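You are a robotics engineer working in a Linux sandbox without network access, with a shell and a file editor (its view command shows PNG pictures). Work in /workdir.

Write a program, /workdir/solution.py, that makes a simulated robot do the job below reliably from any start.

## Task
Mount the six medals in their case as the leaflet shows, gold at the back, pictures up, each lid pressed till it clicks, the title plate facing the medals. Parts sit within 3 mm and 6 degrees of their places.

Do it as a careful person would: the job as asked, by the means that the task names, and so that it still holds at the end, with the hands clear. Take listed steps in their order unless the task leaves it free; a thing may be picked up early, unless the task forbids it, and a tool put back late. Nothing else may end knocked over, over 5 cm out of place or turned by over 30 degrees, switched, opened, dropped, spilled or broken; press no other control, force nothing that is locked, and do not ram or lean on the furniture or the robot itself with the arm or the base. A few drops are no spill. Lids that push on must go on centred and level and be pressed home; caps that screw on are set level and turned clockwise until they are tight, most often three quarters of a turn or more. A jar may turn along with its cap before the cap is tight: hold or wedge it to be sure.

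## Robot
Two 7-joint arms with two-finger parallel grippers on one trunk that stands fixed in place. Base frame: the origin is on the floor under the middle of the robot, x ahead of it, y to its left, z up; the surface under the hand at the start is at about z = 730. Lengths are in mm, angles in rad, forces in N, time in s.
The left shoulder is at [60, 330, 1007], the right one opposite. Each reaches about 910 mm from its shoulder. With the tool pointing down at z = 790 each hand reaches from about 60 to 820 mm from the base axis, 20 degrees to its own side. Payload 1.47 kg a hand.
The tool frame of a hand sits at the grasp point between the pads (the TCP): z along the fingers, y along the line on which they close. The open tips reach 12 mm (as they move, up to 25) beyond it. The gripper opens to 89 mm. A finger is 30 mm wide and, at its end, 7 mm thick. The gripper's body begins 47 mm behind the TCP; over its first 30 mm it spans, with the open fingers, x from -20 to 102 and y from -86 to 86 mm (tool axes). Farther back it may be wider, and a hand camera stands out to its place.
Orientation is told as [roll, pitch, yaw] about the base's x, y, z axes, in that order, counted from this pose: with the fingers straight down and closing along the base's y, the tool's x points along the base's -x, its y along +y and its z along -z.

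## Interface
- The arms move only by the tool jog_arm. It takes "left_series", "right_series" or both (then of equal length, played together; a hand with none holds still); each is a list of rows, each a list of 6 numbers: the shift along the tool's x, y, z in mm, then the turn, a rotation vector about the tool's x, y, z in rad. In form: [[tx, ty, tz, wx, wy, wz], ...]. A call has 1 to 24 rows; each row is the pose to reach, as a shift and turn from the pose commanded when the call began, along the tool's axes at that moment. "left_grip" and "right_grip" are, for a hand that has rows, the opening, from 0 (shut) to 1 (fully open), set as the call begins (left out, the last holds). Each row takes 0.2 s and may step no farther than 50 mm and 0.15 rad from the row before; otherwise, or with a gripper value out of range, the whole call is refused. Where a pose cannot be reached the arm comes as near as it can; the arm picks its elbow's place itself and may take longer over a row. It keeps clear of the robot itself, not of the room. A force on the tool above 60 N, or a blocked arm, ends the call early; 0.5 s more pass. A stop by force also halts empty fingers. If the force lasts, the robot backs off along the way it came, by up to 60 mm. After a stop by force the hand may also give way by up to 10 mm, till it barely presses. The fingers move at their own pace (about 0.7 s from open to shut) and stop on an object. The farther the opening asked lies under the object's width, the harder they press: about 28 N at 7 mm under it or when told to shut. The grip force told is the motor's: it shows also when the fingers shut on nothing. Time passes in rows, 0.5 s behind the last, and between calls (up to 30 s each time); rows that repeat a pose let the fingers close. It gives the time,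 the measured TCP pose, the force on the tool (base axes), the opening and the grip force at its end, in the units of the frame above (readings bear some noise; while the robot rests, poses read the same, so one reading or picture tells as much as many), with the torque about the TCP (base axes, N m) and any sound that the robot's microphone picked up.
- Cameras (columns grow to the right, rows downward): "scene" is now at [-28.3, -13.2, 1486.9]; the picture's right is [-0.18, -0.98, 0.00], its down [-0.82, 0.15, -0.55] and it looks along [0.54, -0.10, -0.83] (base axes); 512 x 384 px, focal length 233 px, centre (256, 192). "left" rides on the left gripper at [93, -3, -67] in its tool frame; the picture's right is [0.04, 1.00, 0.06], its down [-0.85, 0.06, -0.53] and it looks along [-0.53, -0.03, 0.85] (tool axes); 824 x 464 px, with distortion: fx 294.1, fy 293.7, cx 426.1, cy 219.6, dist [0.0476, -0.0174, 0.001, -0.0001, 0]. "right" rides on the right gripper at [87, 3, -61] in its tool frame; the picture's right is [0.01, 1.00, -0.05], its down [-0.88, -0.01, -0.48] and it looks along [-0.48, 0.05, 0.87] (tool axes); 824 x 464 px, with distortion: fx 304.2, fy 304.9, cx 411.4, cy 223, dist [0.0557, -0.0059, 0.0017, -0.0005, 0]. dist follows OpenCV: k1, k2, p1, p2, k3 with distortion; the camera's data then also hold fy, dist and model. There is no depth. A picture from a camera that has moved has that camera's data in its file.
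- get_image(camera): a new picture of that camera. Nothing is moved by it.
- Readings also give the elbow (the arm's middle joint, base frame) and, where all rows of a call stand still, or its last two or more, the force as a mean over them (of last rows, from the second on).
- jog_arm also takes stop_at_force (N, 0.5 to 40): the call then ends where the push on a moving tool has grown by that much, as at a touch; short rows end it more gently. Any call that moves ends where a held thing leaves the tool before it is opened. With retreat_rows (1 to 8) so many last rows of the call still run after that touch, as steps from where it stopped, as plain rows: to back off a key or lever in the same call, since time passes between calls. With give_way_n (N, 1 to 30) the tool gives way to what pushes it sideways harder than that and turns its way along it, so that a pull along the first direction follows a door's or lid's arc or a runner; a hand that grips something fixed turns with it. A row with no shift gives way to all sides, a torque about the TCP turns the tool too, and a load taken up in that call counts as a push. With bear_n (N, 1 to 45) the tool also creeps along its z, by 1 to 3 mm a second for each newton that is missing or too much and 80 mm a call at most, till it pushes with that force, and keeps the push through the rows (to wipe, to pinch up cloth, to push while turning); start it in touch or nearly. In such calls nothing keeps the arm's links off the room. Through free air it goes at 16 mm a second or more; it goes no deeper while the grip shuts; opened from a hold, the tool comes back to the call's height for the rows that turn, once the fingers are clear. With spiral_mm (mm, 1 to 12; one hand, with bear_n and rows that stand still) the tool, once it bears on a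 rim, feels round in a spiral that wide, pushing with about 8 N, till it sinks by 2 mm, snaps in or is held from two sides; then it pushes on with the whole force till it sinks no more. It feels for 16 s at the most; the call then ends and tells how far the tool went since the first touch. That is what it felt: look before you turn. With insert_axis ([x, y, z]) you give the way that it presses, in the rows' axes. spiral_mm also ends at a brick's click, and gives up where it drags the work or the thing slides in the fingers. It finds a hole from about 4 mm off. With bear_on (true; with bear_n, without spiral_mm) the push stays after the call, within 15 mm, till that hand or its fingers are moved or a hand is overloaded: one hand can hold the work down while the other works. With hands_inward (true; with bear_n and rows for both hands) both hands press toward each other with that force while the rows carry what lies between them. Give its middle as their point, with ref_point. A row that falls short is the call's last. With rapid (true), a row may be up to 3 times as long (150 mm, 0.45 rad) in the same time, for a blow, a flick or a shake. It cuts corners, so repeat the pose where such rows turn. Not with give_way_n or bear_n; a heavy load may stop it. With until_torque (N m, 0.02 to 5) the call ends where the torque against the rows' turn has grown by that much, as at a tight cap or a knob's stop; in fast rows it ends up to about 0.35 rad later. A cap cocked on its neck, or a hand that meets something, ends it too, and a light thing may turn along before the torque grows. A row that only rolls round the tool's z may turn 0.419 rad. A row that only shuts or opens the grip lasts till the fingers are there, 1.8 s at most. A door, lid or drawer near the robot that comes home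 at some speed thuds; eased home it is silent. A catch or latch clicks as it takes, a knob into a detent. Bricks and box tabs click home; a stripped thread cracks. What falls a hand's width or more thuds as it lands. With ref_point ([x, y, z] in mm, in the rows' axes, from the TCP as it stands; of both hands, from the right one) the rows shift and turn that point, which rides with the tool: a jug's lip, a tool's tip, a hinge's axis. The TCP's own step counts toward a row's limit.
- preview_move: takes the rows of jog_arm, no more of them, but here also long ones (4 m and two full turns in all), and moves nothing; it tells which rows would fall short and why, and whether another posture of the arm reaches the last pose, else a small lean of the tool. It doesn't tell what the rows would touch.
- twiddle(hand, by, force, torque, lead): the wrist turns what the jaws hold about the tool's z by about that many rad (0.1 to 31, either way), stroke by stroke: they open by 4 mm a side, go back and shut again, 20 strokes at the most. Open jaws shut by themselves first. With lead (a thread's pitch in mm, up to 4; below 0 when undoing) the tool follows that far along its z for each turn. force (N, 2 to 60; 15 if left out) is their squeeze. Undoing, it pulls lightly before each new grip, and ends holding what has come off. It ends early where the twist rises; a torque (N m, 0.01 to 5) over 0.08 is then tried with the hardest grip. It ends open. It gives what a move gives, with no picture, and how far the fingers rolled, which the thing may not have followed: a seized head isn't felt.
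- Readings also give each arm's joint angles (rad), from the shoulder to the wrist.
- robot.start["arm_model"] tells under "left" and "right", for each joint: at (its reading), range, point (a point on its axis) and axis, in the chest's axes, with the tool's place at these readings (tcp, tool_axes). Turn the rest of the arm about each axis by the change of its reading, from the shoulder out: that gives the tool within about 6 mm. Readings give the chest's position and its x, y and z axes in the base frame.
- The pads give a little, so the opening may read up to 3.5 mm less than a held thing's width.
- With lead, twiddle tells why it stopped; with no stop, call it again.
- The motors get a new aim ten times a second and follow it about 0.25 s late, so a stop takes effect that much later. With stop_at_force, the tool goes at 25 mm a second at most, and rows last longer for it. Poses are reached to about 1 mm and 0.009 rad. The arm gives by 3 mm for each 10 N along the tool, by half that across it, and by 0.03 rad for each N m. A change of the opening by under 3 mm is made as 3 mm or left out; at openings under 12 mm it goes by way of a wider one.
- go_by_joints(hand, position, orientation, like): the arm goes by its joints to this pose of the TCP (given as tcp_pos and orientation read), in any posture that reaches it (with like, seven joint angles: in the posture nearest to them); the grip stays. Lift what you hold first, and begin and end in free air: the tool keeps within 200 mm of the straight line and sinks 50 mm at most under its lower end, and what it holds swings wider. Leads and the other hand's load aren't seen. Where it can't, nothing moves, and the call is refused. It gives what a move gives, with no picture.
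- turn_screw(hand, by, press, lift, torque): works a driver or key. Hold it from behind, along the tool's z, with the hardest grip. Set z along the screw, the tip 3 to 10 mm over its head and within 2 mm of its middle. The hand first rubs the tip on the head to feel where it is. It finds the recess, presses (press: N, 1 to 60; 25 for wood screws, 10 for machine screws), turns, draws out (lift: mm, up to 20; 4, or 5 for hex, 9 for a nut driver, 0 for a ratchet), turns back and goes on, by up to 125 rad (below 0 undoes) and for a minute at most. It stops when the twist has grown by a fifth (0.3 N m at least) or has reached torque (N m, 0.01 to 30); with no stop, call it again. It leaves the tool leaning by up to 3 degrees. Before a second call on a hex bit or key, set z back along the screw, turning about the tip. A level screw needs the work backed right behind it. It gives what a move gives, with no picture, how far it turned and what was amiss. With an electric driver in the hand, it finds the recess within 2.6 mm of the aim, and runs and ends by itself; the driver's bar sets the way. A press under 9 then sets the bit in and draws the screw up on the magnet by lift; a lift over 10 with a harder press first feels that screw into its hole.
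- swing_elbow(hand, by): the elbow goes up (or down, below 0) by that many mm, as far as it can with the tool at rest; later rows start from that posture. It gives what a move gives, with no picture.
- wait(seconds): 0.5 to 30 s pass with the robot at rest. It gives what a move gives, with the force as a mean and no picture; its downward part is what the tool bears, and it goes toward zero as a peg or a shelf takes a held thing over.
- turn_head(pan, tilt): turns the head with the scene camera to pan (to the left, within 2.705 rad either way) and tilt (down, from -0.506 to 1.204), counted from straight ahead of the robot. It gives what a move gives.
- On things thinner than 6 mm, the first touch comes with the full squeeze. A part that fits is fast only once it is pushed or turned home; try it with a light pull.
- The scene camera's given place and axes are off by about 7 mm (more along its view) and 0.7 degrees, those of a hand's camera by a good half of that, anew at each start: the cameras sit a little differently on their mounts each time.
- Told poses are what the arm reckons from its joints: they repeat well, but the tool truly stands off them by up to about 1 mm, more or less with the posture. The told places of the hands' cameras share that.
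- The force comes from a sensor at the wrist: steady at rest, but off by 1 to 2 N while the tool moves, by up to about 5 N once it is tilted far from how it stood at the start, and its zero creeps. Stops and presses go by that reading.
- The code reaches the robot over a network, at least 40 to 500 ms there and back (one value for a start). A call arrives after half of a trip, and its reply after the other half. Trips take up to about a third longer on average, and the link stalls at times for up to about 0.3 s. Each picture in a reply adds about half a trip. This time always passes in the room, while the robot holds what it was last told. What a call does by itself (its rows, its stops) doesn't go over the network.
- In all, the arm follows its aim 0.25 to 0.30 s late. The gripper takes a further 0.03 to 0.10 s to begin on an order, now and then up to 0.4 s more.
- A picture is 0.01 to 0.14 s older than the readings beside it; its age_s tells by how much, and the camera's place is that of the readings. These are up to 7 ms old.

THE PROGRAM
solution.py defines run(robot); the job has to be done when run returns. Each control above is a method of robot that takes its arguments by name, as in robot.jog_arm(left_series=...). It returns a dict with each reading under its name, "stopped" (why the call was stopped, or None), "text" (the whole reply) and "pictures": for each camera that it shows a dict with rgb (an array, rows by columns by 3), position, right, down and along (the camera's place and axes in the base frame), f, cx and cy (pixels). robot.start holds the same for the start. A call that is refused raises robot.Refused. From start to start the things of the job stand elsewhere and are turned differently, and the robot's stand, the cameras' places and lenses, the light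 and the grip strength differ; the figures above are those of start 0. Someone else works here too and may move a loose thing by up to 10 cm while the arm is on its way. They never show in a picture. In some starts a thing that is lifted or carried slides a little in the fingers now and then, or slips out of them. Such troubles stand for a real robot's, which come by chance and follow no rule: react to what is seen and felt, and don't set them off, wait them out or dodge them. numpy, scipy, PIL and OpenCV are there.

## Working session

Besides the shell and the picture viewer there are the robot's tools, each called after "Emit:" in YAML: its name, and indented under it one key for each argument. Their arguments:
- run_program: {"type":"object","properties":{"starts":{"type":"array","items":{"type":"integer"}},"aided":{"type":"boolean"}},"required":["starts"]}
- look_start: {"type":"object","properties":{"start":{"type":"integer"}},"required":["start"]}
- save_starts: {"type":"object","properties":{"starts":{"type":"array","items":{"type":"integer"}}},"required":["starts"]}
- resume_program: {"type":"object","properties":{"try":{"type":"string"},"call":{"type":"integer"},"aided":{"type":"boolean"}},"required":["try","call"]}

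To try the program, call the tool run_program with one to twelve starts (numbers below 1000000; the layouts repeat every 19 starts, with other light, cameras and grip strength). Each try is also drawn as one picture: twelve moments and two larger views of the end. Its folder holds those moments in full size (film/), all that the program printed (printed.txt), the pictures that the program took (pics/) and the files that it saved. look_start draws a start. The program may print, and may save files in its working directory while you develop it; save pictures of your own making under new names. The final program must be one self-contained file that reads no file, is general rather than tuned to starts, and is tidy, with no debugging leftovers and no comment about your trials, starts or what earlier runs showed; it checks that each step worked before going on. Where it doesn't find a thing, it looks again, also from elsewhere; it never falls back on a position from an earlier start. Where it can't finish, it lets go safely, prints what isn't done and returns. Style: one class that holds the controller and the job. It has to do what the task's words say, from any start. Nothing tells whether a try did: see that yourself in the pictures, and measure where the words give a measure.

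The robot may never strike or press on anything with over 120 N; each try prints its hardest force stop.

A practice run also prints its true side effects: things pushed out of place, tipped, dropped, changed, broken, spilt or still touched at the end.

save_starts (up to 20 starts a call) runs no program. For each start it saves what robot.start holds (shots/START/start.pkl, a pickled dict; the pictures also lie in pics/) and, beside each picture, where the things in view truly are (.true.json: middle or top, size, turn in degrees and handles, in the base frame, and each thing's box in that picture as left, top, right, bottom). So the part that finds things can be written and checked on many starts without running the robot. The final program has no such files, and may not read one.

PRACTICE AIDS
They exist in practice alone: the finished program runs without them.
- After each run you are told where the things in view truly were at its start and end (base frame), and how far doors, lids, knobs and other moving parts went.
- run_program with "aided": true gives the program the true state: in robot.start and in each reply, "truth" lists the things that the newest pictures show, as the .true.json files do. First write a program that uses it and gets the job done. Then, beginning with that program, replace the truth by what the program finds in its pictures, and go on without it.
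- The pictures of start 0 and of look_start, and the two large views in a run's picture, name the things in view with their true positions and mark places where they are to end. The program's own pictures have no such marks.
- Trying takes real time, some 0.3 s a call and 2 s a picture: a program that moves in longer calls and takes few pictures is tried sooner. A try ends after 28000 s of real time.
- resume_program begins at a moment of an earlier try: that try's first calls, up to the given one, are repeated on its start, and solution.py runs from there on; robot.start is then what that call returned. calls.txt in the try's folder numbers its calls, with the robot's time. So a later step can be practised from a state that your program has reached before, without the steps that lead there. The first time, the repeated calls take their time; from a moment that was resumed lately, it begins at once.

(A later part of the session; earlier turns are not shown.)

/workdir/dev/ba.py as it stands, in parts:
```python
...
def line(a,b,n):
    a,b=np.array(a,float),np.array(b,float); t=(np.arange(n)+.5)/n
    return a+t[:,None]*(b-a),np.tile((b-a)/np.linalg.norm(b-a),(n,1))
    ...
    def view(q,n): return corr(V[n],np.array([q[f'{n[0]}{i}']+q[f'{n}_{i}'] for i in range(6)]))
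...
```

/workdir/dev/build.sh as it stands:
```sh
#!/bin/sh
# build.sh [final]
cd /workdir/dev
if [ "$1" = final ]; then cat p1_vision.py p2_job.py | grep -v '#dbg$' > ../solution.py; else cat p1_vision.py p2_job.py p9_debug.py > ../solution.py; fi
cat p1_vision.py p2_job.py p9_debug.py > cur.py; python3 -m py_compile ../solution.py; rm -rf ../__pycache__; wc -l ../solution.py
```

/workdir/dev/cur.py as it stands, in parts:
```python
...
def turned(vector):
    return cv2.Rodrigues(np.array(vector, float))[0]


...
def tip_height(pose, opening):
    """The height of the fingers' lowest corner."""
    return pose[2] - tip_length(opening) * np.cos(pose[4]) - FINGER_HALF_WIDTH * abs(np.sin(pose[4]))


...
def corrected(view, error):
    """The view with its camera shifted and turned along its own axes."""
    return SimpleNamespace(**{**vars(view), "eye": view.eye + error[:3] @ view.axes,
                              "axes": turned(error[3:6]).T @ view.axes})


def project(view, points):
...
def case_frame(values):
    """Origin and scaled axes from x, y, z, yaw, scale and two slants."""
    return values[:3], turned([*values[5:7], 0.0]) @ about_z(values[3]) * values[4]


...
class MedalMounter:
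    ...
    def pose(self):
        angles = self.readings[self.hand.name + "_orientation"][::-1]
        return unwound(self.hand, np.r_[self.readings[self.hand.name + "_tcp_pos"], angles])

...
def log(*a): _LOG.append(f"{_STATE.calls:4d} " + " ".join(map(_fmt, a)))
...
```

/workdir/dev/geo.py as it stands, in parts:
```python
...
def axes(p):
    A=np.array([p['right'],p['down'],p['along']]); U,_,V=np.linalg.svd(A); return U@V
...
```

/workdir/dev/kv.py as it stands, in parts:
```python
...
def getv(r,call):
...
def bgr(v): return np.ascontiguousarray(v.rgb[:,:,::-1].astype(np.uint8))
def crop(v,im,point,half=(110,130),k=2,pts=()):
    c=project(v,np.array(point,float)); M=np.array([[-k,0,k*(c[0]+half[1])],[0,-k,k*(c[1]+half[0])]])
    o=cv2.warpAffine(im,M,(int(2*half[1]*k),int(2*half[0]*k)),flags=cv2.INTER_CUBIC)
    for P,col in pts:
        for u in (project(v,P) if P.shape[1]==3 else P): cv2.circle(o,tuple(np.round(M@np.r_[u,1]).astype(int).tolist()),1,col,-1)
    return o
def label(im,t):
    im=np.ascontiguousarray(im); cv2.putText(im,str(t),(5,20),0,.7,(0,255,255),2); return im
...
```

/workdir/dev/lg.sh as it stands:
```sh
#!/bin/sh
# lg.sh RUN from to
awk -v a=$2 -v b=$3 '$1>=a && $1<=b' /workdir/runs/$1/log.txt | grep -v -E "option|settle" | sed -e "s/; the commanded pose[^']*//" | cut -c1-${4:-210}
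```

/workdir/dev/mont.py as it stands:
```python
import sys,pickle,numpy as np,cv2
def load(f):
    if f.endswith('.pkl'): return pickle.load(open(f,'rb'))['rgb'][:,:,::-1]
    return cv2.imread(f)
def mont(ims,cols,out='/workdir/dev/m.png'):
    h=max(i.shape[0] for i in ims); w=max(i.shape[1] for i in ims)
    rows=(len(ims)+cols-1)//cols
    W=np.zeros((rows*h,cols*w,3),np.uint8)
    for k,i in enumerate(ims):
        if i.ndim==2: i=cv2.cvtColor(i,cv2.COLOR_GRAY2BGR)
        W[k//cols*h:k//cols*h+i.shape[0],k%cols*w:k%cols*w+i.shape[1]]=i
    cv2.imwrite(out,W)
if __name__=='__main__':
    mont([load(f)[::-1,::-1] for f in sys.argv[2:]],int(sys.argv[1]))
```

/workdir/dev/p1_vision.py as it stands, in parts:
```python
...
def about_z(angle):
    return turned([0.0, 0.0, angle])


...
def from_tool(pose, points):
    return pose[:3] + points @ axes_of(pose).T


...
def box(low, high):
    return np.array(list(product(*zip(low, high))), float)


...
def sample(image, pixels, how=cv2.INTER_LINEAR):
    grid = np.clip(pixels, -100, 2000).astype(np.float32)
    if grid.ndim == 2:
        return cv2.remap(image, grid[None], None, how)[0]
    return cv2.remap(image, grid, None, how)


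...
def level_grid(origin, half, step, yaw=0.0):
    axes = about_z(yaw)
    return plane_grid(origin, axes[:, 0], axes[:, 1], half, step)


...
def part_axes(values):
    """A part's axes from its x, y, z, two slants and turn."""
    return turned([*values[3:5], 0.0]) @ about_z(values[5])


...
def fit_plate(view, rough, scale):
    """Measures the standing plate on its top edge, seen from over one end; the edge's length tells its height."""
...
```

Emit:
run_program:
  starts: [118,104,116]

```text
start 118: the program ran to its end; ended at 308 s after 158 calls; force stops 0; side effects: none; picture: runs/013_start118/film.png
truly, at the start (base frame, mm): large capsule middle [470.0, 333.0, 753.0], turned -152.0 degrees; large gold medal middle [556.0, -172.0, 757.0], turned -94.0 degrees; large capsule middle [676.0, 358.0, 753.0], turned -21.0 degrees; large silver medal middle [515.0, 375.0, 757.0], turned 95.0 degrees; medium capsule middle [755.0, 324.0, 753.0], turned 7.0 degrees; medium gold medal middle [549.0, -91.0, 757.0], turned -98.0 degrees; medium capsule middle [629.0, 274.0, 753.0], turned -31.0 degrees; medium silver medal middle [521.0, 298.0, 757.0], turned -71.0 degrees; small capsule middle [641.0, 496.0, 753.0], turned 100.0 degrees; small gold medal middle [555.0, -252.0, 757.0], turned -88.0 degrees; small capsule middle [461.0, 475.0, 753.0], turned 163.0 degrees; small silver medal middle [508.0, 457.0, 757.0], turned 93.0 degrees; title plate middle [516.0, 105.0, 764.0], turned 89.0 degrees; large capsule lid middle [760.0, -98.0, 751.0], turned 68.0 degrees; large capsule lid middle [635.0, -96.0, 751.0], turned 26.0 degrees; medium capsule lid middle [762.0, -247.0, 751.0], turned -132.0 degrees
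truly, at the end (base frame, mm): large capsule middle [470.0, 333.0, 753.0], turned -152.0 degrees; large gold medal middle [556.0, -172.0, 757.0], turned -94.0 degrees; large capsule middle [676.0, 358.0, 753.0], turned -21.0 degrees; large silver medal middle [515.0, 375.0, 757.0], turned 95.0 degrees; medium capsule middle [755.0, 324.0, 753.0], turned 7.0 degrees; medium gold medal middle [549.0, -91.0, 757.0], turned -98.0 degrees; medium capsule middle [629.0, 274.0, 753.0], turned -31.0 degrees; medium silver medal middle [521.0, 298.0, 757.0], turned -71.0 degrees; small capsule middle [641.0, 496.0, 753.0], turned 100.0 degrees; small gold medal middle [555.0, -252.0, 757.0], turned -88.0 degrees; small capsule middle [461.0, 475.0, 753.0], turned 163.0 degrees; small silver medal middle [508.0, 457.0, 757.0], turned 93.0 degrees; title plate middle [516.0, 105.0, 764.0], turned 89.0 degrees; large capsule lid middle [760.0, -98.0, 751.0], turned 68.0 degrees; large capsule lid middle [635.0, -96.0, 751.0], turned 26.0 degrees; medium capsule lid middle [762.0, -247.0, 751.0], turned -132.0 degrees
['   0 calibrated left [-4.69 -1.54 2.87 -0.001 0.009 -0.003] [646.49 109.97 761.81 0.072 1.012 -0.006 0.012] 0.41 head [-13.99 0.03 -1.81 0.028]', '   0 calibrated right [-6.42 -0.14 1.41 -0.009 0.002 -0.003] [646.56 111.67 763.79 0.073 1.002 -0.003 -0.001] 0.18 head [-0.06 -1.69 -1.97 -0.001]']

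start 104: the program ran to its end; ended at 286 s after 158 calls; force stops 0; side effects: none; picture: runs/013_start104/film.png
truly, at the start (base frame, mm): large capsule middle [774.0, 363.0, 753.0], turned 10.0 degrees; large gold medal middle [545.0, 220.0, 758.0], turned -101.0 degrees; large capsule middle [691.0, -249.0, 753.0], turned -77.0 degrees; large silver medal middle [612.0, -325.0, 758.0], turned 75.0 degrees; medium capsule middle [484.0, 327.0, 753.0], turned -10.0 degrees; medium gold medal middle [561.0, 139.0, 758.0], turned 102.0 degrees; medium capsule middle [489.0, 160.0, 753.0], turned 60.0 degrees; medium silver medal middle [603.0, -240.0, 758.0], turned 110.0 degrees; small capsule middle [756.0, -440.0, 753.0], turned -77.0 degrees; small gold medal middle [535.0, 306.0, 758.0], turned 98.0 degrees; small capsule middle [650.0, 212.0, 753.0], turned -81.0 degrees; small silver medal middle [617.0, -409.0, 758.0], turned 85.0 degrees; title plate middle [564.0, -34.0, 765.0], turned 101.0 degrees; large capsule lid middle [800.0, -321.0, 751.0], turned 164.0 degrees; large capsule lid middle [612.0, 282.0, 751.0], turned 131.0 degrees; medium capsule lid middle [857.0, -375.0, 751.0], turned -9.0 degrees
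truly, at the end (base frame, mm): large capsule middle [774.0, 363.0, 753.0], turned 10.0 degrees; large gold medal middle [545.0, 220.0, 758.0], turned -101.0 degrees; large capsule middle [691.0, -249.0, 753.0], turned -77.0 degrees; large silver medal middle [612.0, -325.0, 758.0], turned 75.0 degrees; medium capsule middle [484.0, 327.0, 753.0], turned -10.0 degrees; medium gold medal middle [561.0, 139.0, 758.0], turned 102.0 degrees; medium capsule middle [489.0, 160.0, 753.0], turned 60.0 degrees; medium silver medal middle [603.0, -240.0, 758.0], turned 110.0 degrees; small capsule middle [756.0, -440.0, 753.0], turned -77.0 degrees; small gold medal middle [535.0, 306.0, 758.0], turned 98.0 degrees; small capsule middle [650.0, 212.0, 753.0], turned -81.0 degrees; small silver medal middle [617.0, -409.0, 758.0], turned 85.0 degrees; title plate middle [564.0, -34.0, 765.0], turned 101.0 degrees; large capsule lid middle [800.0, -321.0, 751.0], turned 164.0 degrees; large capsule lid middle [612.0, 282.0, 751.0], turned 131.0 degrees; medium capsule lid middle [857.0, -375.0, 751.0], turned -9.0 degrees
['   0 calibrated left [-2.32 -0.93 -5.34 -0.000 -0.001 -0.000] [695.25 -37.13 764.46 0.112 1.011 0.001 0.000] 0.11 head [-10.25 -2.87 -4.46 -0.012]', '   0 calibrated right [-1.24 1.43 0.45 0.008 0.006 0.000] [695.71 -36.43 768.06 0.118 1.003 -0.003 -0.009] 0.33 head [-0.47 -0.69 -3.60 -0.006]']

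start 116: the program ran to its end; ended at 282 s after 158 calls; force stops 0; side effects: none; picture: runs/013_start116/film.png
truly, at the start (base frame, mm): large capsule middle [518.0, 301.0, 744.0], turned 46.0 degrees; large gold medal middle [386.0, 371.0, 749.0], turned -75.0 degrees; large capsule middle [628.0, 333.0, 744.0], turned 50.0 degrees; large silver medal middle [420.0, -161.0, 749.0], turned 59.0 degrees; medium capsule middle [616.0, 523.0, 744.0], turned -179.0 degrees; medium gold medal middle [393.0, 284.0, 749.0], turned -114.0 degrees; medium capsule middle [322.0, 438.0, 744.0], turned -176.0 degrees; medium silver medal middle [422.0, -84.0, 749.0], turned 71.0 degrees; small capsule middle [509.0, -290.0, 744.0], turned -108.0 degrees; small gold medal middle [377.0, 445.0, 749.0], turned 97.0 degrees; small capsule middle [646.0, -97.0, 744.0], turned -5.0 degrees; small silver medal middle [433.0, -239.0, 749.0], turned -93.0 degrees; title plate middle [377.0, 101.0, 755.0], turned 94.0 degrees; large capsule lid middle [611.0, -175.0, 742.0], turned -5.0 degrees; large capsule lid middle [483.0, -64.0, 742.0], turned -21.0 degrees; medium capsule lid middle [617.0, -240.0, 742.0], turned -127.0 degrees
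truly, at the end (base frame, mm): large capsule middle [518.0, 301.0, 744.0], turned 46.0 degrees; large gold medal middle [386.0, 371.0, 749.0], turned -75.0 degrees; large capsule middle [628.0, 333.0, 744.0], turned 50.0 degrees; large silver medal middle [420.0, -161.0, 749.0], turned 59.0 degrees; medium capsule middle [616.0, 523.0, 744.0], turned -179.0 degrees; medium gold medal middle [393.0, 284.0, 749.0], turned -114.0 degrees; medium capsule middle [322.0, 438.0, 744.0], turned -176.0 degrees; medium silver medal middle [422.0, -84.0, 749.0], turned 71.0 degrees; small capsule middle [509.0, -290.0, 744.0], turned -108.0 degrees; small gold medal middle [377.0, 445.0, 749.0], turned 97.0 degrees; small capsule middle [647.0, -97.0, 744.0], turned -5.0 degrees; small silver medal middle [433.0, -239.0, 749.0], turned -93.0 degrees; title plate middle [377.0, 101.0, 755.0], turned 94.0 degrees; large capsule lid middle [611.0, -175.0, 742.0], turned -5.0 degrees; large capsule lid middle [483.0, -64.0, 742.0], turned -21.0 degrees; medium capsule lid middle [617.0, -240.0, 742.0], turned -127.0 degrees
['   0 calibrated left [5.31 0.46 0.78 -0.005 -0.001 -0.006] [515.66 111.31 754.75 0.079 0.959 -0.001 -0.000] 0.11 head [-13.16 -1.31 5.25 -0.019]', '   0 calibrated right [-0.83 -2.36 4.06 -0.004 -0.007 0.001] [516.43 108.84 752.76 0.071 0.960 -0.005 -0.000] 0.22 head [-0.77 2.46 1.99 0.008]']
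```

```bash
cd /workdir/dev && ./build.sh && cat > t36.py <<'E'
from cur import *
import sys
def fk(m,q):
    R=np.eye(3); t=np.zeros(3); P=[];W=[]
    for p,a,d in zip(np.array(m['point'])+[0,0,1007.1],np.array(m['axis']),np.array(q)-m['at']):
        P.append(R@p+t); W.append(R@a); r=turned(a*d); t=t+R@(p-r@p); R=R@r
    return np.array(P),np.array(W),R@(np.array(m['tcp'])+[0,0,1007.1])+t
def load(s,h):
    data,model,_=pickle.load(open(f'../runs/013_start{s}/cal.pkl','rb'))
    D=[SimpleNamespace(**d) for d in data if d['hand']==h and d['score']>.6]
    for d in D: d.view=SimpleNamespace(**d.view); d.P,d.W,d.tcp=fk(model[h],d.q)
    return D
if __name__=='__main__':
  for s in (118,104,116):
    for h in ('left','right'):
        D=load(s,h); print(s,h,len(D), 'fk-pose',np.std([d.tcp-d.view.pose[:3] for d in D],0), np.mean([d.tcp-d.view.pose[:3] for d in D],0))
        for name,mask in (('mount',[]),('intr',range(13,18)),('joints',range(19,24)),('jo+intr',[*range(13,18),*range(19,24)]),('tip',[25]),('jo+tip',[*range(19,24),25])):
            idx=list(range(13))+list(mask)
            def res(x,stat=False):
                p=np.zeros(26); p[idx]=x; case=D[0].case+p[6:13]; o,A=case_frame(case); out=[]; T=[]
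                for d in D:
                    v=corrected(d.view,p[:6]); dq=p[18:25]
                    w=dq@d.W; sh=lambda X:dq@np.cross(d.W,X-d.P)
                    v.eye=v.eye+sh(v.eye); v.axes=v.axes@turned(w).T
                    v.focal=v.focal*(1+p[13:15]); v.centre=v.centre+p[15:17]; v.dist=v.dist+[p[17],0,0,0,0]
                    out.append(((project(v,d.local@A.T+o)-d.pixels)*d.normal).sum(1))
                    if d.touch:
                        tip=d.view.pose[:3].copy(); tip[2]=tip_height(d.view.pose,d.opening)-p[25]; tip+=sh(tip); T.append((tip-o)@A[:,2])
                if stat: return np.concatenate(out),T,p
                return np.r_[np.concatenate(out),np.array(T)*8]
            b=least_squares(res,np.zeros(len(idx)),x_scale='jac',loss='soft_l1',f_scale=.3,max_nfev=25)
            r,T,p=res(b.x,True)
            print(f'  {name:8s} {np.median(abs(r)):.3f}',(D[0].error+p[:6]).round(3),(D[0].case+p[6:13]).round(3)[2:],np.round(T,1),p[list(mask)].round(4).tolist())
E
python3 t36.py
```

```text
1634 ../solution.py
118 left 24 fk-pose [0.334 0.409 0.387] [-0.078  0.1    0.17 ]
  mount    1.395 [-8.302  3.429  0.939  0.006  0.018  0.011] [767.36    0.064   0.996   0.007   0.021] [-7.2 -7.1] []
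  intr     1.302 [-8.219  3.067 -1.017 -0.016  0.011  0.01 ] [767.19    0.065   0.994   0.007   0.01 ] [-6.9 -6.8] [0.0198, 0.0091, -2.3843, 8.0792, -0.0039]
  joints   0.251 [-4.015 -2.031  5.245 -0.004  0.007 -0.002] [763.726   0.068   1.001  -0.001   0.001] [0.  0.1] [-0.0089, -0.0005, 0.0061, -0.0002, -0.0063]
  jo+intr  0.246 [-4.163 -1.783  5.449 -0.001  0.007 -0.002] [763.928   0.068   1.002  -0.001   0.   ] [-0.1  0. ] [-0.0011, -0.004, -0.3973, -1.0309, 0.0002, -0.0089, -0.0005, 0.0061, -0.0002, -0.0065]
  tip      1.391 [-8.28   3.376  0.981  0.006  0.018  0.011] [767.319   0.064   0.996   0.007   0.02 ] [-0.3 -0.2] [-6.8762]
  jo+tip   1.832 [-4.664 -1.561  3.103 -0.001  0.009 -0.001] [761.997   0.072   1.011  -0.001   0.005] [-15.7 -14.4] [-0.0009, 0.0001, 0.0006, -0.0004, 0.0002, 13.5557]
118 right 24 fk-pose [0.318 0.437 0.373] [0.05  0.302 0.011]
  mount    0.199 [-6.429 -0.15   1.279 -0.009  0.001 -0.   ] [763.924   0.071   1.002  -0.001  -0.   ] [ 0.  -0.1] []
  intr     0.187 [-6.636 -0.188  0.965 -0.009 -0.     0.   ] [763.858   0.07    1.     -0.002  -0.   ] [ 0. -0.] [0.0027, 0.0023, -0.7506, 0.1774, 0.0]
  joints   0.174 [-6.205 -0.051  1.236 -0.008  0.001 -0.001] [764.106   0.071   1.002  -0.001  -0.001] [ 0.  -0.1] [-0.0, 0.0001, -0.0003, 0.0006, -0.0013]
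  jo+intr  0.169 [-6.39  -0.137  1.029 -0.009 -0.    -0.001] [763.972   0.071   1.001  -0.001  -0.001] [0.1 0. ] [0.0022, 0.0017, -0.4888, 0.0983, 0.0002, 0.0, 0.0002, -0.0002, 0.0005, -0.001]
  tip      0.198 [-6.428 -0.13   1.26  -0.009  0.001 -0.   ] [763.95    0.071   1.001  -0.001  -0.   ] [ 0.1 -0.1] [-0.0693]
  jo+tip   0.173 [-6.205 -0.046  1.231 -0.008  0.001 -0.001] [764.113   0.071   1.002  -0.001  -0.001] [ 0.1 -0.1] [-0.0, 0.0001, -0.0003, 0.0006, -0.0013, -0.0319]
104 left 24 fk-pose [0.267 0.446 0.364] [ 0.004 -0.123  0.037]
  mount    0.274 [-2.581 -0.533 -5.071  0.002  0.001 -0.003] [764.216   0.115   1.009   0.001   0.003] [-0.4 -0. ] []
  intr     0.263 [-2.656 -0.154 -5.135  0.001  0.001 -0.003] [764.528   0.115   1.009   0.001   0.001] [-0.7 -0.3] [-0.0006, -0.0036, 0.0161, 0.577, 0.0006]
  joints   0.218 [-2.84  -0.933 -4.895  0.     0.002 -0.003] [764.128   0.115   1.008   0.      0.002] [-0.1  0.2] [0.0006, 0.0007, 0.0002, 0.0002, -0.0002]
  jo+intr  0.217 [-2.868 -0.67  -5.099 -0.     0.001 -0.003] [764.315   0.115   1.008   0.001   0.001] [-0.3  0. ] [0.0006, -0.0013, -0.0969, 0.4071, 0.0007, 0.0005, 0.0007, 0.0001, 0.0002, -0.0003]
  tip      0.273 [-2.586 -0.479 -5.119  0.002  0.001 -0.003] [764.281   0.115   1.009   0.001   0.003] [-0.2  0.2] [-0.2679]
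  jo+tip   0.218 [-2.84  -0.934 -4.894  0.     0.002 -0.003] [764.127   0.115   1.008   0.      0.002] [-0.2  0.2] [0.0006, 0.0007, 0.0002, 0.0002, -0.0002, 0.0341]
104 right 24 fk-pose [0.267 0.325 0.355] [ 0.006 -0.048 -0.008]
  mount    1.306 [-4.507 -5.584  5.118 -0.005  0.017  0.004] [761.494   0.116   1.009   0.005  -0.024] [8.4 8.2] []
  intr     1.207 [-4.47  -5.401  5.592  0.017  0.009  0.004] [762.175   0.116   1.01    0.005  -0.008] [7.7 7.3] [-0.0104, 0.003, -2.3298, -7.6603, -0.0022]
  joints   0.217 [-1.117  1.063 -0.168  0.007  0.005 -0.004] [764.419   0.117   1.007   0.      0.001] [ 0.5 -0.1] [0.0073, -0.0001, -0.0034, 0.0051, 0.0005]
  jo+intr  0.214 [-1.273  1.206 -0.309  0.007  0.005 -0.003] [764.372   0.117   1.007  -0.      0.   ] [ 0.5 -0. ] [0.0015, -0.0007, -0.3092, 0.0199, 0.0007, 0.0073, -0.0002, -0.0033, 0.0049, 0.0005]
  tip      1.332 [-4.532 -6.026  5.702 -0.006  0.017  0.004] [760.782   0.116   1.009   0.005  -0.024] [ 0.1 -0.1] [8.9384]
  jo+tip   0.217 [-1.108  1.421 -0.513  0.007  0.005 -0.004] [764.844   0.117   1.007   0.001   0.001] [ 0.  -0.6] [0.0073, -0.0001, -0.0034, 0.005, 0.0004, 0.0393]
116 left 24 fk-pose [0.271 0.379 0.28 ] [-0.011  0.065  0.081]
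  mount    0.172 [ 5.54   0.312  0.687 -0.006 -0.002 -0.004] [754.959   0.076   0.959  -0.001  -0.   ] [-0.1 -0.1] []
  intr     0.162 [ 5.424  0.411  0.744 -0.004 -0.004 -0.004] [755.014   0.076   0.959  -0.001  -0.001] [-0.2 -0.1] [-0.0004, -0.0016, -0.6253, -0.439, 0.0003]
  joints   0.161 [ 5.58   0.506  0.5   -0.006 -0.002 -0.004] [755.121   0.077   0.959  -0.     -0.   ] [-0.4 -0.4] [-0.0001, -0.0004, -0.0003, -0.0004, 0.0004]
  jo+intr  0.160 [ 5.34   0.406  0.661 -0.005 -0.004 -0.004] [755.052   0.076   0.959  -0.001  -0.001] [-0.2 -0.2] [0.0, -0.0014, -0.8777, -0.2703, 0.0004, -0.0004, -0.0004, -0.0006, 0.0, 0.0001]
  tip      0.172 [ 5.543  0.35   0.636 -0.006 -0.002 -0.004] [755.018   0.076   0.959  -0.001  -0.   ] [ 0. -0.] [-0.1617]
  jo+tip   0.162 [ 5.585  0.565  0.431 -0.006 -0.002 -0.004] [755.2     0.077   0.959  -0.     -0.   ] [ 0. -0.] [-0.0001, -0.0004, -0.0003, -0.0005, 0.0005, -0.4841]
116 right 24 fk-pose [0.466 0.401 0.423] [-0.006 -0.096  0.08 ]
  mount    0.591 [-0.243 -3.569  5.147 -0.005 -0.008  0.002] [751.199   0.072   0.961  -0.003  -0.003] [1.5 1.5] []
  intr     0.570 [-0.249 -3.658  4.974  0.    -0.008  0.002] [751.036   0.071   0.962  -0.003   0.001] [1.6 1.6] [0.001, 0.0024, 0.0988, -1.8082, 0.0001]
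  joints   0.202 [-0.997 -2.016  4.088 -0.    -0.006  0.003] [755.204   0.075   0.96    0.001  -0.   ] [-0.  0.] [0.0033, 0.0005, -0.0042, -0.0038, 0.0028]
  jo+intr  0.197 [-1.128 -1.914  3.955  0.001 -0.007  0.004] [755.029   0.075   0.959  -0.      0.   ] [-0.2 -0. ] [0.0007, -0.0001, -0.5035, -0.275, 0.0001, 0.003, 0.0007, -0.0042, -0.0039, 0.0033]
  tip      0.587 [-0.234 -3.812  5.487 -0.005 -0.008  0.002] [750.793   0.072   0.961  -0.003  -0.003] [-0.  0.] [1.9437]
  jo+tip   0.202 [-0.995 -2.031  4.108 -0.    -0.006  0.003] [755.191   0.075   0.96    0.001  -0.001] [-0.  0.] [0.0033, 0.0005, -0.0042, -0.0038, 0.0028, 0.0315]
```

```bash
cd /workdir/dev && cat > t37.py <<'E'
from t36 import *
import re,glob
def tw(P,W): return np.c_[W,np.cross(P,W)]
def corr(v,e):
    t=e[6:13]@v.twists; eye=v.eye+e[:3]@v.axes
    return SimpleNamespace(**{**vars(v),'eye':eye+np.cross(t[:3],eye)+t[3:],'axes':turned(e[3:6]).T@v.axes@turned(t[:3]).T})
marks=box((-60,-80,0),(60,80,0))[::2]
def marks_of(c):
    o,a=case_frame(c); return o+marks@a.T
def solve(D,sig,mode):
    def res(x):
        e,case=x[:13],np.r_[x[13:],0,0]
        rows=[e[:6]/[30,30,30,.1,.1,.1],e[6:]/sig*.15,[2*(case[4]-1)]]
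        for d in D:
            t=corr(d.view,e)
            if mode=='marks':
                rays=(marks_of(d.values)-d.view.eye)@d.view.axes.T@t.axes
                rows.append((t.eye+rays*case[4]/d.values[4]-marks_of(case)).ravel())
            else:
                o,A=case_frame(case); rows.append(((project(t,d.local@A.T+o)-d.pixels)*d.normal).sum(1)*.12)
            if d.touch:
                k=e[6:13]@d.view.twists; p=d.view.pose[:3]
                rows.append([1.*(tip_height(d.view.pose,d.opening)+(np.cross(k[:3],p)+k[3:])[2]-case[2])])
        return np.concatenate(rows)
    b=least_squares(res,np.r_[np.zeros(13),D[0].case[:5]],x_scale='jac',loss='soft_l1',f_scale=.3 if mode=='marks' else .04,max_nfev=30)
    return b.x,b.fun.std()
def predict(x,Q,D):
    """tool positions in the case frame, tool tilt, and where the camera sees the finger tips"""
    o=x[13:16]; R=about_z(x[16]); out=[]
    for P,W,p in Q:
        t=x[6:13]@tw(P,W); out.append(np.r_[(p+np.cross(t[:3],p)+t[3:]-o)@R,t[:2]*1000])
    m=D[0].mount; tip=(np.array([0,0,25.])-m[0])@m[1:].T
    return np.array(out),(x[:3]+np.cross(x[3:6],tip))@m[1:]
if __name__=='__main__':
  rng=np.random.default_rng(0)
  for s,h in ((118,'left'),(104,'right'),(116,'right'),(118,'right'),(104,'left')):
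    D=load(s,h); model=pickle.load(open(f'../runs/013_start{s}/cal.pkl','rb'))[1][h]
    for d in D: d.view.twists=tw(d.P,d.W)
    Q=[];hand=None
    for l in open(f'../runs/012_start{s}/log.txt'):
        if ' pick ' in l: hand=l.split()[2]
        if ' felt ' in l and 'plate' not in l and hand==h: Q.append(fk(model,eval(l[l.index('['):])))
    ref,m=solve(D,.01,'marks'); a,b=predict(ref,Q,D); z=np.r_[np.zeros(13),D[0].case[:5]]; a0,b0=predict(z,Q,D)
    print(s,h,len(Q),'misfit %.2f'%m,ref[6:13].round(4).tolist(),'old: max',abs(a0-a).max(0).round(1),'tip',(b0-b).round(2))
    x,_=solve(D,.01,'pix'); a0,b0=predict(x,Q,D); print('   pix-marks',abs(a0-a).max(0).round(1),(b0-b).round(2))
    for n,sig in ((7,.004),(10,.004),(10,.0015),(14,.004)):
        E=[];B=[]
        for k in range(6):
            S=[D[i] for i in rng.choice(22,n-1,replace=False)]+[D[22+k%2]]
            x,_=solve(S,sig,'marks'); a1,b1=predict(x,Q,D); E.append(abs(a1-a).max(0)); B.append(abs(b1-b))
        print('  ',n,sig,np.mean(E,0).round(1),'tip',np.mean(B,0).round(2))
E
time python3 t37.py
```

```text
118 left 10 misfit 0.21 [-0.0503, -0.0092, -0.0008, 0.0059, -0.0008, -0.0061, 0.0036] old: max [1.9 2.5 2.1 6.  9.6] tip [ 1.33 -0.45 -1.57]
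   pix-marks [0.2 0.3 0.1 0.7 0.7] [ 0.04 -0.15  0.29]
   7 0.004 [0.6 0.5 0.3 0.5 0.7] tip [0.15 0.15 0.29]
   10 0.004 [0.5 0.4 0.3 0.7 0.6] tip [0.14 0.12 0.4 ]
   10 0.0015 [0.4 0.5 0.3 0.5 0.6] tip [0.1  0.05 0.18]
   14 0.004 [0.4 0.4 0.1 0.7 0.6] tip [0.12 0.08 0.17]
104 right 13 misfit 0.17 [-0.0236, 0.0072, -0.0002, -0.0033, 0.0051, 0.0003, 0.0008] old: max [1.5 1.  1.1 7.5 9.3] tip [-0.51 -0.05  0.61]
   pix-marks [0.1 0.3 0.2 0.3 0.2] [ 0.04 -0.01  0.19]
   7 0.004 [0.4 0.3 0.3 0.7 0.7] tip [0.11 0.07 0.21]
   10 0.004 [0.2 0.2 0.2 0.7 0.6] tip [0.1  0.06 0.13]
   10 0.0015 [0.4 0.2 0.2 0.4 0.4] tip [0.1  0.06 0.13]
   14 0.004 [0.2 0.2 0.3 0.5 0.4] tip [0.07 0.06 0.16]
116 right 9 misfit 0.17 [-0.0015, 0.0034, 0.0004, -0.004, -0.0038, 0.0028, 0.0035] old: max [1.1 3.5 3.1 2.2 3. ] tip [-0.   -0.08 -0.2 ]
   pix-marks [0.2 0.2 0.3 0.4 0.5] [ 0.05 -0.08 -0.07]
   7 0.004 [0.5 0.6 0.6 1.  1. ] tip [0.07 0.15 0.13]
   10 0.004 [0.4 0.4 0.4 0.7 0.5] tip [0.05 0.14 0.05]
   10 0.0015 [0.3 0.3 0.4 0.6 0.7] tip [0.07 0.25 0.09]
   14 0.004 [0.2 0.2 0.3 0.3 0.4] tip [0.05 0.04 0.08]
118 right 2 misfit 0.17 [-0.001, 0.0001, 0.0002, -0.0003, 0.0006, -0.0013, 0.0027] old: max [0.2 0.4 0.3 1.7 0.9] tip [ 0.03 -0.14  0.36]
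   pix-marks [0.3 0.  0.2 0.1 0. ] [ 0.05 -0.1   0.22]
   7 0.004 [0.4 0.2 0.2 0.9 0.4] tip [0.16 0.16 0.13]
   10 0.004 [0.2 0.2 0.1 0.4 0.5] tip [0.07 0.07 0.1 ]
   10 0.0015 [0.2 0.1 0.1 0.3 0.3] tip [0.07 0.07 0.14]
   14 0.004 [0.2 0.1 0.1 0.3 0.3] tip [0.1  0.05 0.12]
104 left 9 misfit 0.23 [-0.0054, 0.0005, 0.0005, -0.0, -0.0, -0.001, 0.0027] old: max [1.2 0.5 0.2 1.7 1.3] tip [ 0.31 -0.01 -0.24]
   pix-marks [0.5 0.4 0.3 0.8 1.1] [ 0.15 -0.09  0.29]
   7 0.004 [0.3 0.4 0.7 1.3 1. ] tip [0.26 0.08 0.28]
   10 0.004 [0.3 0.3 0.3 0.9 0.7] tip [0.05 0.12 0.18]
   10 0.0015 [0.3 0.2 0.2 0.8 0.7] tip [0.1  0.12 0.17]
   14 0.004 [0.2 0.2 0.2 0.8 0.5] tip [0.08 0.1  0.19]
real	0m22.703s
user	0m25.785s
sys	0m0.088s
```

```bash
cd /workdir/dev; for s in 123 104; do grep -E "plate|gripped .*\] \[.* .* .* .* " ../runs/012_start$s/log.txt | grep -v "search" | head -$([ $s = 123 ] && echo 44 || echo 30) | tail -n +4 | cut -c1-210; echo; done
```

```text
 575 plate [563.42 -33.00 763.56 0.000 0.000 0.199] [564.54 -33.44 764.24 0.000 0.000 0.199]
 581    plate edge 0.88 8.25
 581 pick plate left [564.54 -33.44 787.46 1.770 0.000 0.000] [620.04 167.48 788.70 4.832 0.000 0.000] 0.00 [0.16 0.24 -0.01 0.000 0.000 -0.005]
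 583   gripped 3.80 24.20 [-0.6, 1.2, 1.1] [0.01 -0.40 0.35 0.007 -0.009 0.002]
 593    plate edge 0.94 7.44
 593 plate [620.04 167.48 765.49 0.000 0.000 3.261] [619.65 167.27 764.32 0.000 0.000 3.271]
 599    plate edge 0.97 3.54
 599 pick plate left [617.86 181.01 790.28 1.700 0.900 0.000] [771.08 -14.13 819.38 1.690 0.900 0.000] 0.00 [-1.99 15.65 -1.68 0.000 0.000 -0.005]
 601   gripped 3.80 23.70 [0.1, 0.8, 1.0] [-0.64 0.23 -0.40 0.005 -0.003 -0.002]
 606   felt plate [0.21 0.10 3.37 -0.001 0.001 -0.005]
 608    plate end -0.00
 608   held plate [0.00 0.00 0.00]
 610   landed plate [-0.42 0.48 0.12 0.000 -0.001 0.009] [-0.4, 0.6, 1.4] [0.0, -0.05, 0.06]
 612    plate end 0.00
 612   held plate [0.00 0.00 0.00]
 614   landed plate [-0.00 0.54 0.50 -0.002 -0.011 -0.007] [-0.2, 0.4, 1.0] [0.03, -0.05, 0.08]
 616    plate end 0.00
 616   held plate [0.00 0.00 0.00]
 618   landed plate [-0.51 0.04 0.33 0.000 -0.004 -0.003] [-0.1, 0.4, 1.5] [0.02, -0.02, 0.03]
 620    plate end 0.00
 620   held plate [0.00 0.00 0.00]
 622   landed plate [-0.14 0.15 0.21 -0.001 -0.008 -0.004] [0.2, 0.5, 0.8] [-0.01, -0.02, 0.02]
 624    plate end 0.00
 624   held plate [0.00 0.00 0.00]
 626   landed plate [-0.17 0.22 0.70 -0.008 -0.008 -0.003] [0.0, 0.3, 1.5] [0.02, -0.01, 0.01]
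 628    plate end 0.00
 628   held plate [0.00 0.00 0.00]
 630   landed plate [-0.22 0.15 0.28 0.001 -0.004 0.000] [-0.1, 0.6, 1.1] [0.02, -0.02, 0.04]
 632    plate end 0.01
 632   held plate [0.00 0.00 0.00]
 634   landed plate [-0.17 0.14 0.13 0.001 -0.001 -0.002] [-0.2, 0.4, 1.2] [0.03, -0.03, 0.05]
 636    plate end 0.00
 636   held plate [0.00 0.00 0.00]
 638   landed plate [0.06 -0.34 0.34 -0.007 -0.001 -0.003] [-0.1, 0.9, 1.2] [-0.02, -0.03, 0.03]
 640    plate end 0.00
 640   held plate [0.00 0.00 0.00]
 642   landed plate [-0.06 0.14 0.71 0.000 -0.007 -0.005] [-0.4, 0.4, 1.0] [0.04, -0.02, 0.05]
 644    plate end 0.00
 644   held plate [0.00 0.00 0.00]
 646   landed plate [-0.37 0.09 0.37 -0.007 0.003 -0.005] [-0.3, 0.5, 0.6] [0.05, 0.0, 0.01]
 648    plate end 0.00

 607 plate [563.43 -33.15 767.24 0.000 0.000 0.204] [564.88 -34.56 765.63 0.000 0.000 0.194]
 613    plate edge 0.99 9.64
 613 pick plate left [564.88 -34.56 788.88 1.765 0.000 0.000] [620.19 166.60 788.55 4.824 0.000 0.000] 0.00 [0.18 0.12 0.03 0.000 0.000 0.005]
 615   gripped 4.00 25.70 [1.6, -1.2, 0.3] [0.14 -0.05 -0.01 -0.008 0.005 -0.002]
 625    plate edge 0.99 7.99
 625 plate [620.19 166.60 765.29 0.000 0.000 3.254] [620.25 164.19 765.55 0.000 0.000 3.244]
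 631    plate edge 0.96 4.30
 631 pick plate left [618.84 177.97 791.56 1.673 0.900 0.000] [770.85 -13.80 819.15 1.683 0.900 0.000] 0.00 [-0.10 1.13 0.72 0.000 0.000 0.005]
 633   gripped 4.00 26.00 [0.3, -2.5, 0.7] [0.03 -0.39 -0.18 -0.006 0.001 -0.014]
 638   felt plate [-0.48 -0.52 -0.46 0.004 -0.000 0.007]
 640    plate end 0.24
 640   held plate [-0.25 0.40 -0.31]
 642   landed plate [-0.54 -0.11 10.09 0.001 -0.008 0.004] [0.6, -2.5, 1.0] [0.37, 0.01, -0.02]
 643   pushed plate [-0.64 -0.21 10.29 0.001 -0.006 0.003] [0.3, -2.0, 1.5]
 647   plate seated? 0.07
```

```bash
cd /workdir/dev && for s in 43 125 122 116 117 126 129 131; do echo $s; grep -E "felt plate|held plate|landed plate|pushed plate|plate seated" ../runs/012_start$s/log.txt | sed -E 's/ -?0\.0[0-9]+ -?0\.0[0-9]+ -?0\.0[0-9]+\]/]/' | cut -c1-100; done
```

```text
43
 489   felt plate [-0.09 0.52 -0.01]
 491   held plate [0.30 -0.10 0.00]
 493   landed plate [-0.37 0.19 9.10] [-0.2, 0.0, 0.0] [-0.06, -0.05, 0.01]
 494   pushed plate [-0.47 0.19 9.20] [-0.5, 0.2, 0.0]
 499   plate seated? 0.13
125
 519   felt plate [-0.40 -0.23 0.27]
 521   held plate [-0.36 -0.20 -0.17]
 523   landed plate [-0.21 -0.24 1.86] [0.0, 0.9, -2.3] [-0.08, 0.09, 0.0]
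 525   held plate [-0.00 -0.30 0.00]
 527   landed plate [-0.31 0.44 1.23] [-0.1, 0.5, -1.2] [-0.11, 0.1, 0.0]
 529   held plate [-0.00 -0.20 0.00]
 531   landed plate [-0.36 -0.17 9.65] [0.3, 1.6, 0.0] [0.04, 0.07, 0.04]
 532   pushed plate [-0.56 0.03 9.85] [0.8, 1.8, -0.1]
 536   plate seated? 0.23
122
 614   felt plate [-0.05 -0.18 -0.75]
 616   held plate [-0.96 0.30 0.30]
 618   landed plate [-0.58 -0.77 9.93] [-0.2, 0.4, 1.5] [-0.08, -0.03, 0.02]
 619   pushed plate [-0.68 -0.77 9.93] [-0.3, 0.0, 1.4]
 624   plate seated? 0.09
116
 471   felt plate [-0.32 0.23 -0.09]
 473   held plate [-0.80 0.90 0.00]
 475   landed plate [0.02 0.33 9.37] [-0.2, 0.7, 0.3] [-0.09, 0.01, 0.0]
 476   pushed plate [-0.18 0.43 9.37] [-0.1, 0.7, 0.4]
 481   plate seated? 0.12
117
 518   felt plate [0.02 0.10 0.47]
 520   held plate [-0.70 0.30 -0.00]
 522   landed plate [0.12 0.41 9.31] [0.0, 0.1, 0.8] [-0.01, 0.01, 0.01]
 523   pushed plate [0.12 0.31 9.31] [-0.3, 0.4, 1.0]
 528   plate seated? 0.14
126
 503   felt plate [0.27 0.49 -2.78]
 505   held plate [-1.20 -0.30 0.00]
 507   landed plate [-0.38 0.18 10.06] [-0.3, -0.4, 0.8] [0.09, -0.06, 0.0]
 508   pushed plate [-0.38 0.18 10.06] [-0.3, -0.2, 0.7]
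 513   plate seated? 0.15
129
 494   felt plate [-0.70 0.00 0.23]
 496   held plate [-0.40 1.00 0.00]
 498   landed plate [0.20 0.71 9.42] [-0.9, -1.7, 0.0] [0.02, -0.12, 0.02]
 499   pushed plate [0.00 0.61 9.52] [-1.0, -0.8, 1.2]
 504   plate seated? 0.12
131
 507   felt plate [-0.39 0.00 0.35]
 509   held plate [-0.10 -0.50 0.00]
 511   landed plate [0.11 0.15 9.71] [0.2, 0.2, 0.4] [-0.06, 0.05, 0.0]
 512   pushed plate [0.11 -0.05 9.91] [0.1, -0.2, 0.3]
 517   plate seated? 0.12
```

```bash
cd /workdir/dev && python3 - <<'E'
from kv import *
ims=[]
for r,c in (('012_start123',599),('012_start123',593),('012_start104',631),('012_start123',608)):
    v,j,h=getv(r,c); p=j.plate; A=part_axes(p)*j.scale
    if c==608:
        ims.append(label(crop(v,bgr(v),from_tool(v.pose,j.held.centre),(150,200),1.5),c)); continue
    f=fit_plate(v,p,j.scale); E=lambda p:np.array([p[:3]+A@[0,s*48.5,17.5] for s in(1,-1)])
    ims.append(label(crop(v,bgr(v),p[:3],(150,200),1.5,[(E(p),(0,255,0)),(E(f),(0,0,255))]),c))
mont(ims,2)
E
```

```text
(no output)
```

View /workdir/dev/m.png

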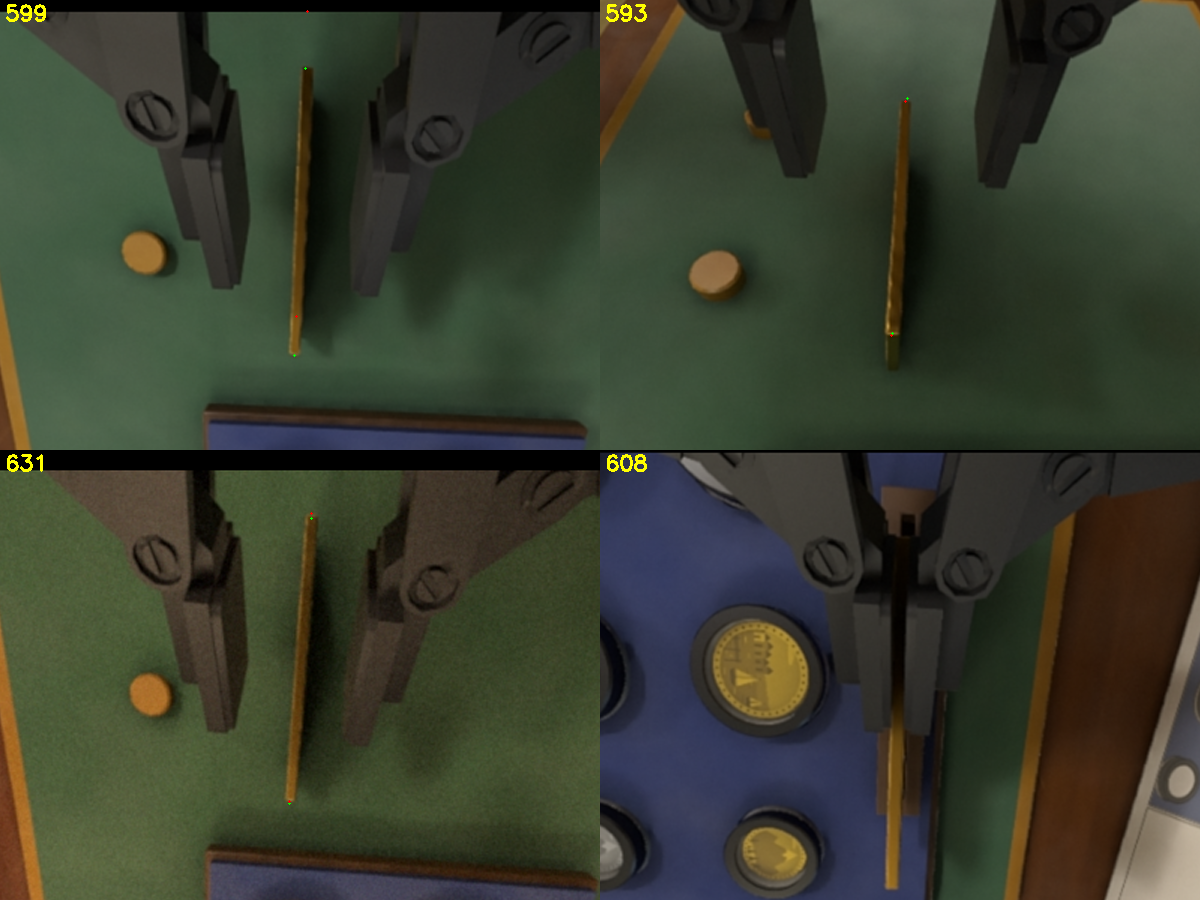

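```bash
cd /workdir/dev && python3 - <<'E'
from kv import *
r='012_start128'; ims=[]
for c in (301,322,327,368,373,396):
    v,j,h=getv(r,c); P=np.array([540,-15,760.]); g=level_grid(P,(50,70),1/3)
    im=np.ascontiguousarray(sample(v.rgb,project(v,g))[:,:,::-1].astype(np.uint8))
    for k in range(0,420,30): cv2.line(im,(k,0),(k,300),(90,90,90)); cv2.line(im,(0,k),(420,k),(90,90,90))
    ims.append(label(im,f'{c}{h.name[0]}'))
mont(ims,3)
E
grep -h "pressed.*True" ../runs/012_*/log.txt | awk '{gsub(/[][,]/,""); printf "%s:%.2f ", $3, sqrt($5*$5+$6*$6)/$7} END{print ""}'; ./lg.sh 012_start128 320 400 200 | grep -E " case |pressed"
```

```text
45:0.47 45:0.46 45:0.49 45:0.42 45:0.43 45:0.46 12:0.31 12:0.40 12:0.40 12:0.33 12:0.23 12:0.38 12:0.56 20:0.41 12:0.24 12:0.47 20:0.40 12:0.45 45:0.36 45:0.35 45:0.43 45:0.45 45:0.32 45:0.39 20:0.40 20:0.49 20:0.49 20:0.41 20:0.43 20:0.50 20:0.48 20:0.46 20:0.50 30:0.52 12:0.56 20:0.44 20:0.48 45:0.47 30:0.48 30:0.48 30:0.42 30:0.39 45:0.39 30:0.45 45:0.29 30:0.44 30:0.46 20:0.39 20:0.57 20:0.56 12:0.54 12:0.51 20:0.35 12:0.37 45:0.50 45:0.47 45:0.47 45:0.45 45:0.46 45:0.41 45:0.53 45:0.49 45:0.48 30:0.43 45:0.43 45:0.43 
 322   case [-0.01 -0.38 0.61 0.000 0.000 0.002 0.001] 0.94
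 341   case [0.14 0.47 -0.53 -0.001 0.000 0.001 0.001] 0.91
 350   pressed 12 0.45 [-2.9, 1.7, 11.8] False
 351   pressed 20 -0.17 [-6.8, 3.8, 20.2] False
 352   pressed 30 -0.37 [-11.5, 6.3, 29.3] False
 353   pressed 45 -2.03 [-15.1, 9.5, 45.3] True
 368   case [2.26 -1.52 0.26 -0.002 0.000 0.002 0.001] 0.92
 377   pressed 12 -0.32 [-2.1, 2.0, 11.7] False
 378   pressed 20 -0.59 [-6.0, 4.9, 20.0] False
 379   pressed 30 -1.69 [-10.3, 8.3, 29.4] True
 396   case [-0.40 0.17 -0.09 0.003 0.000 -0.000 -0.001] 0.94
```

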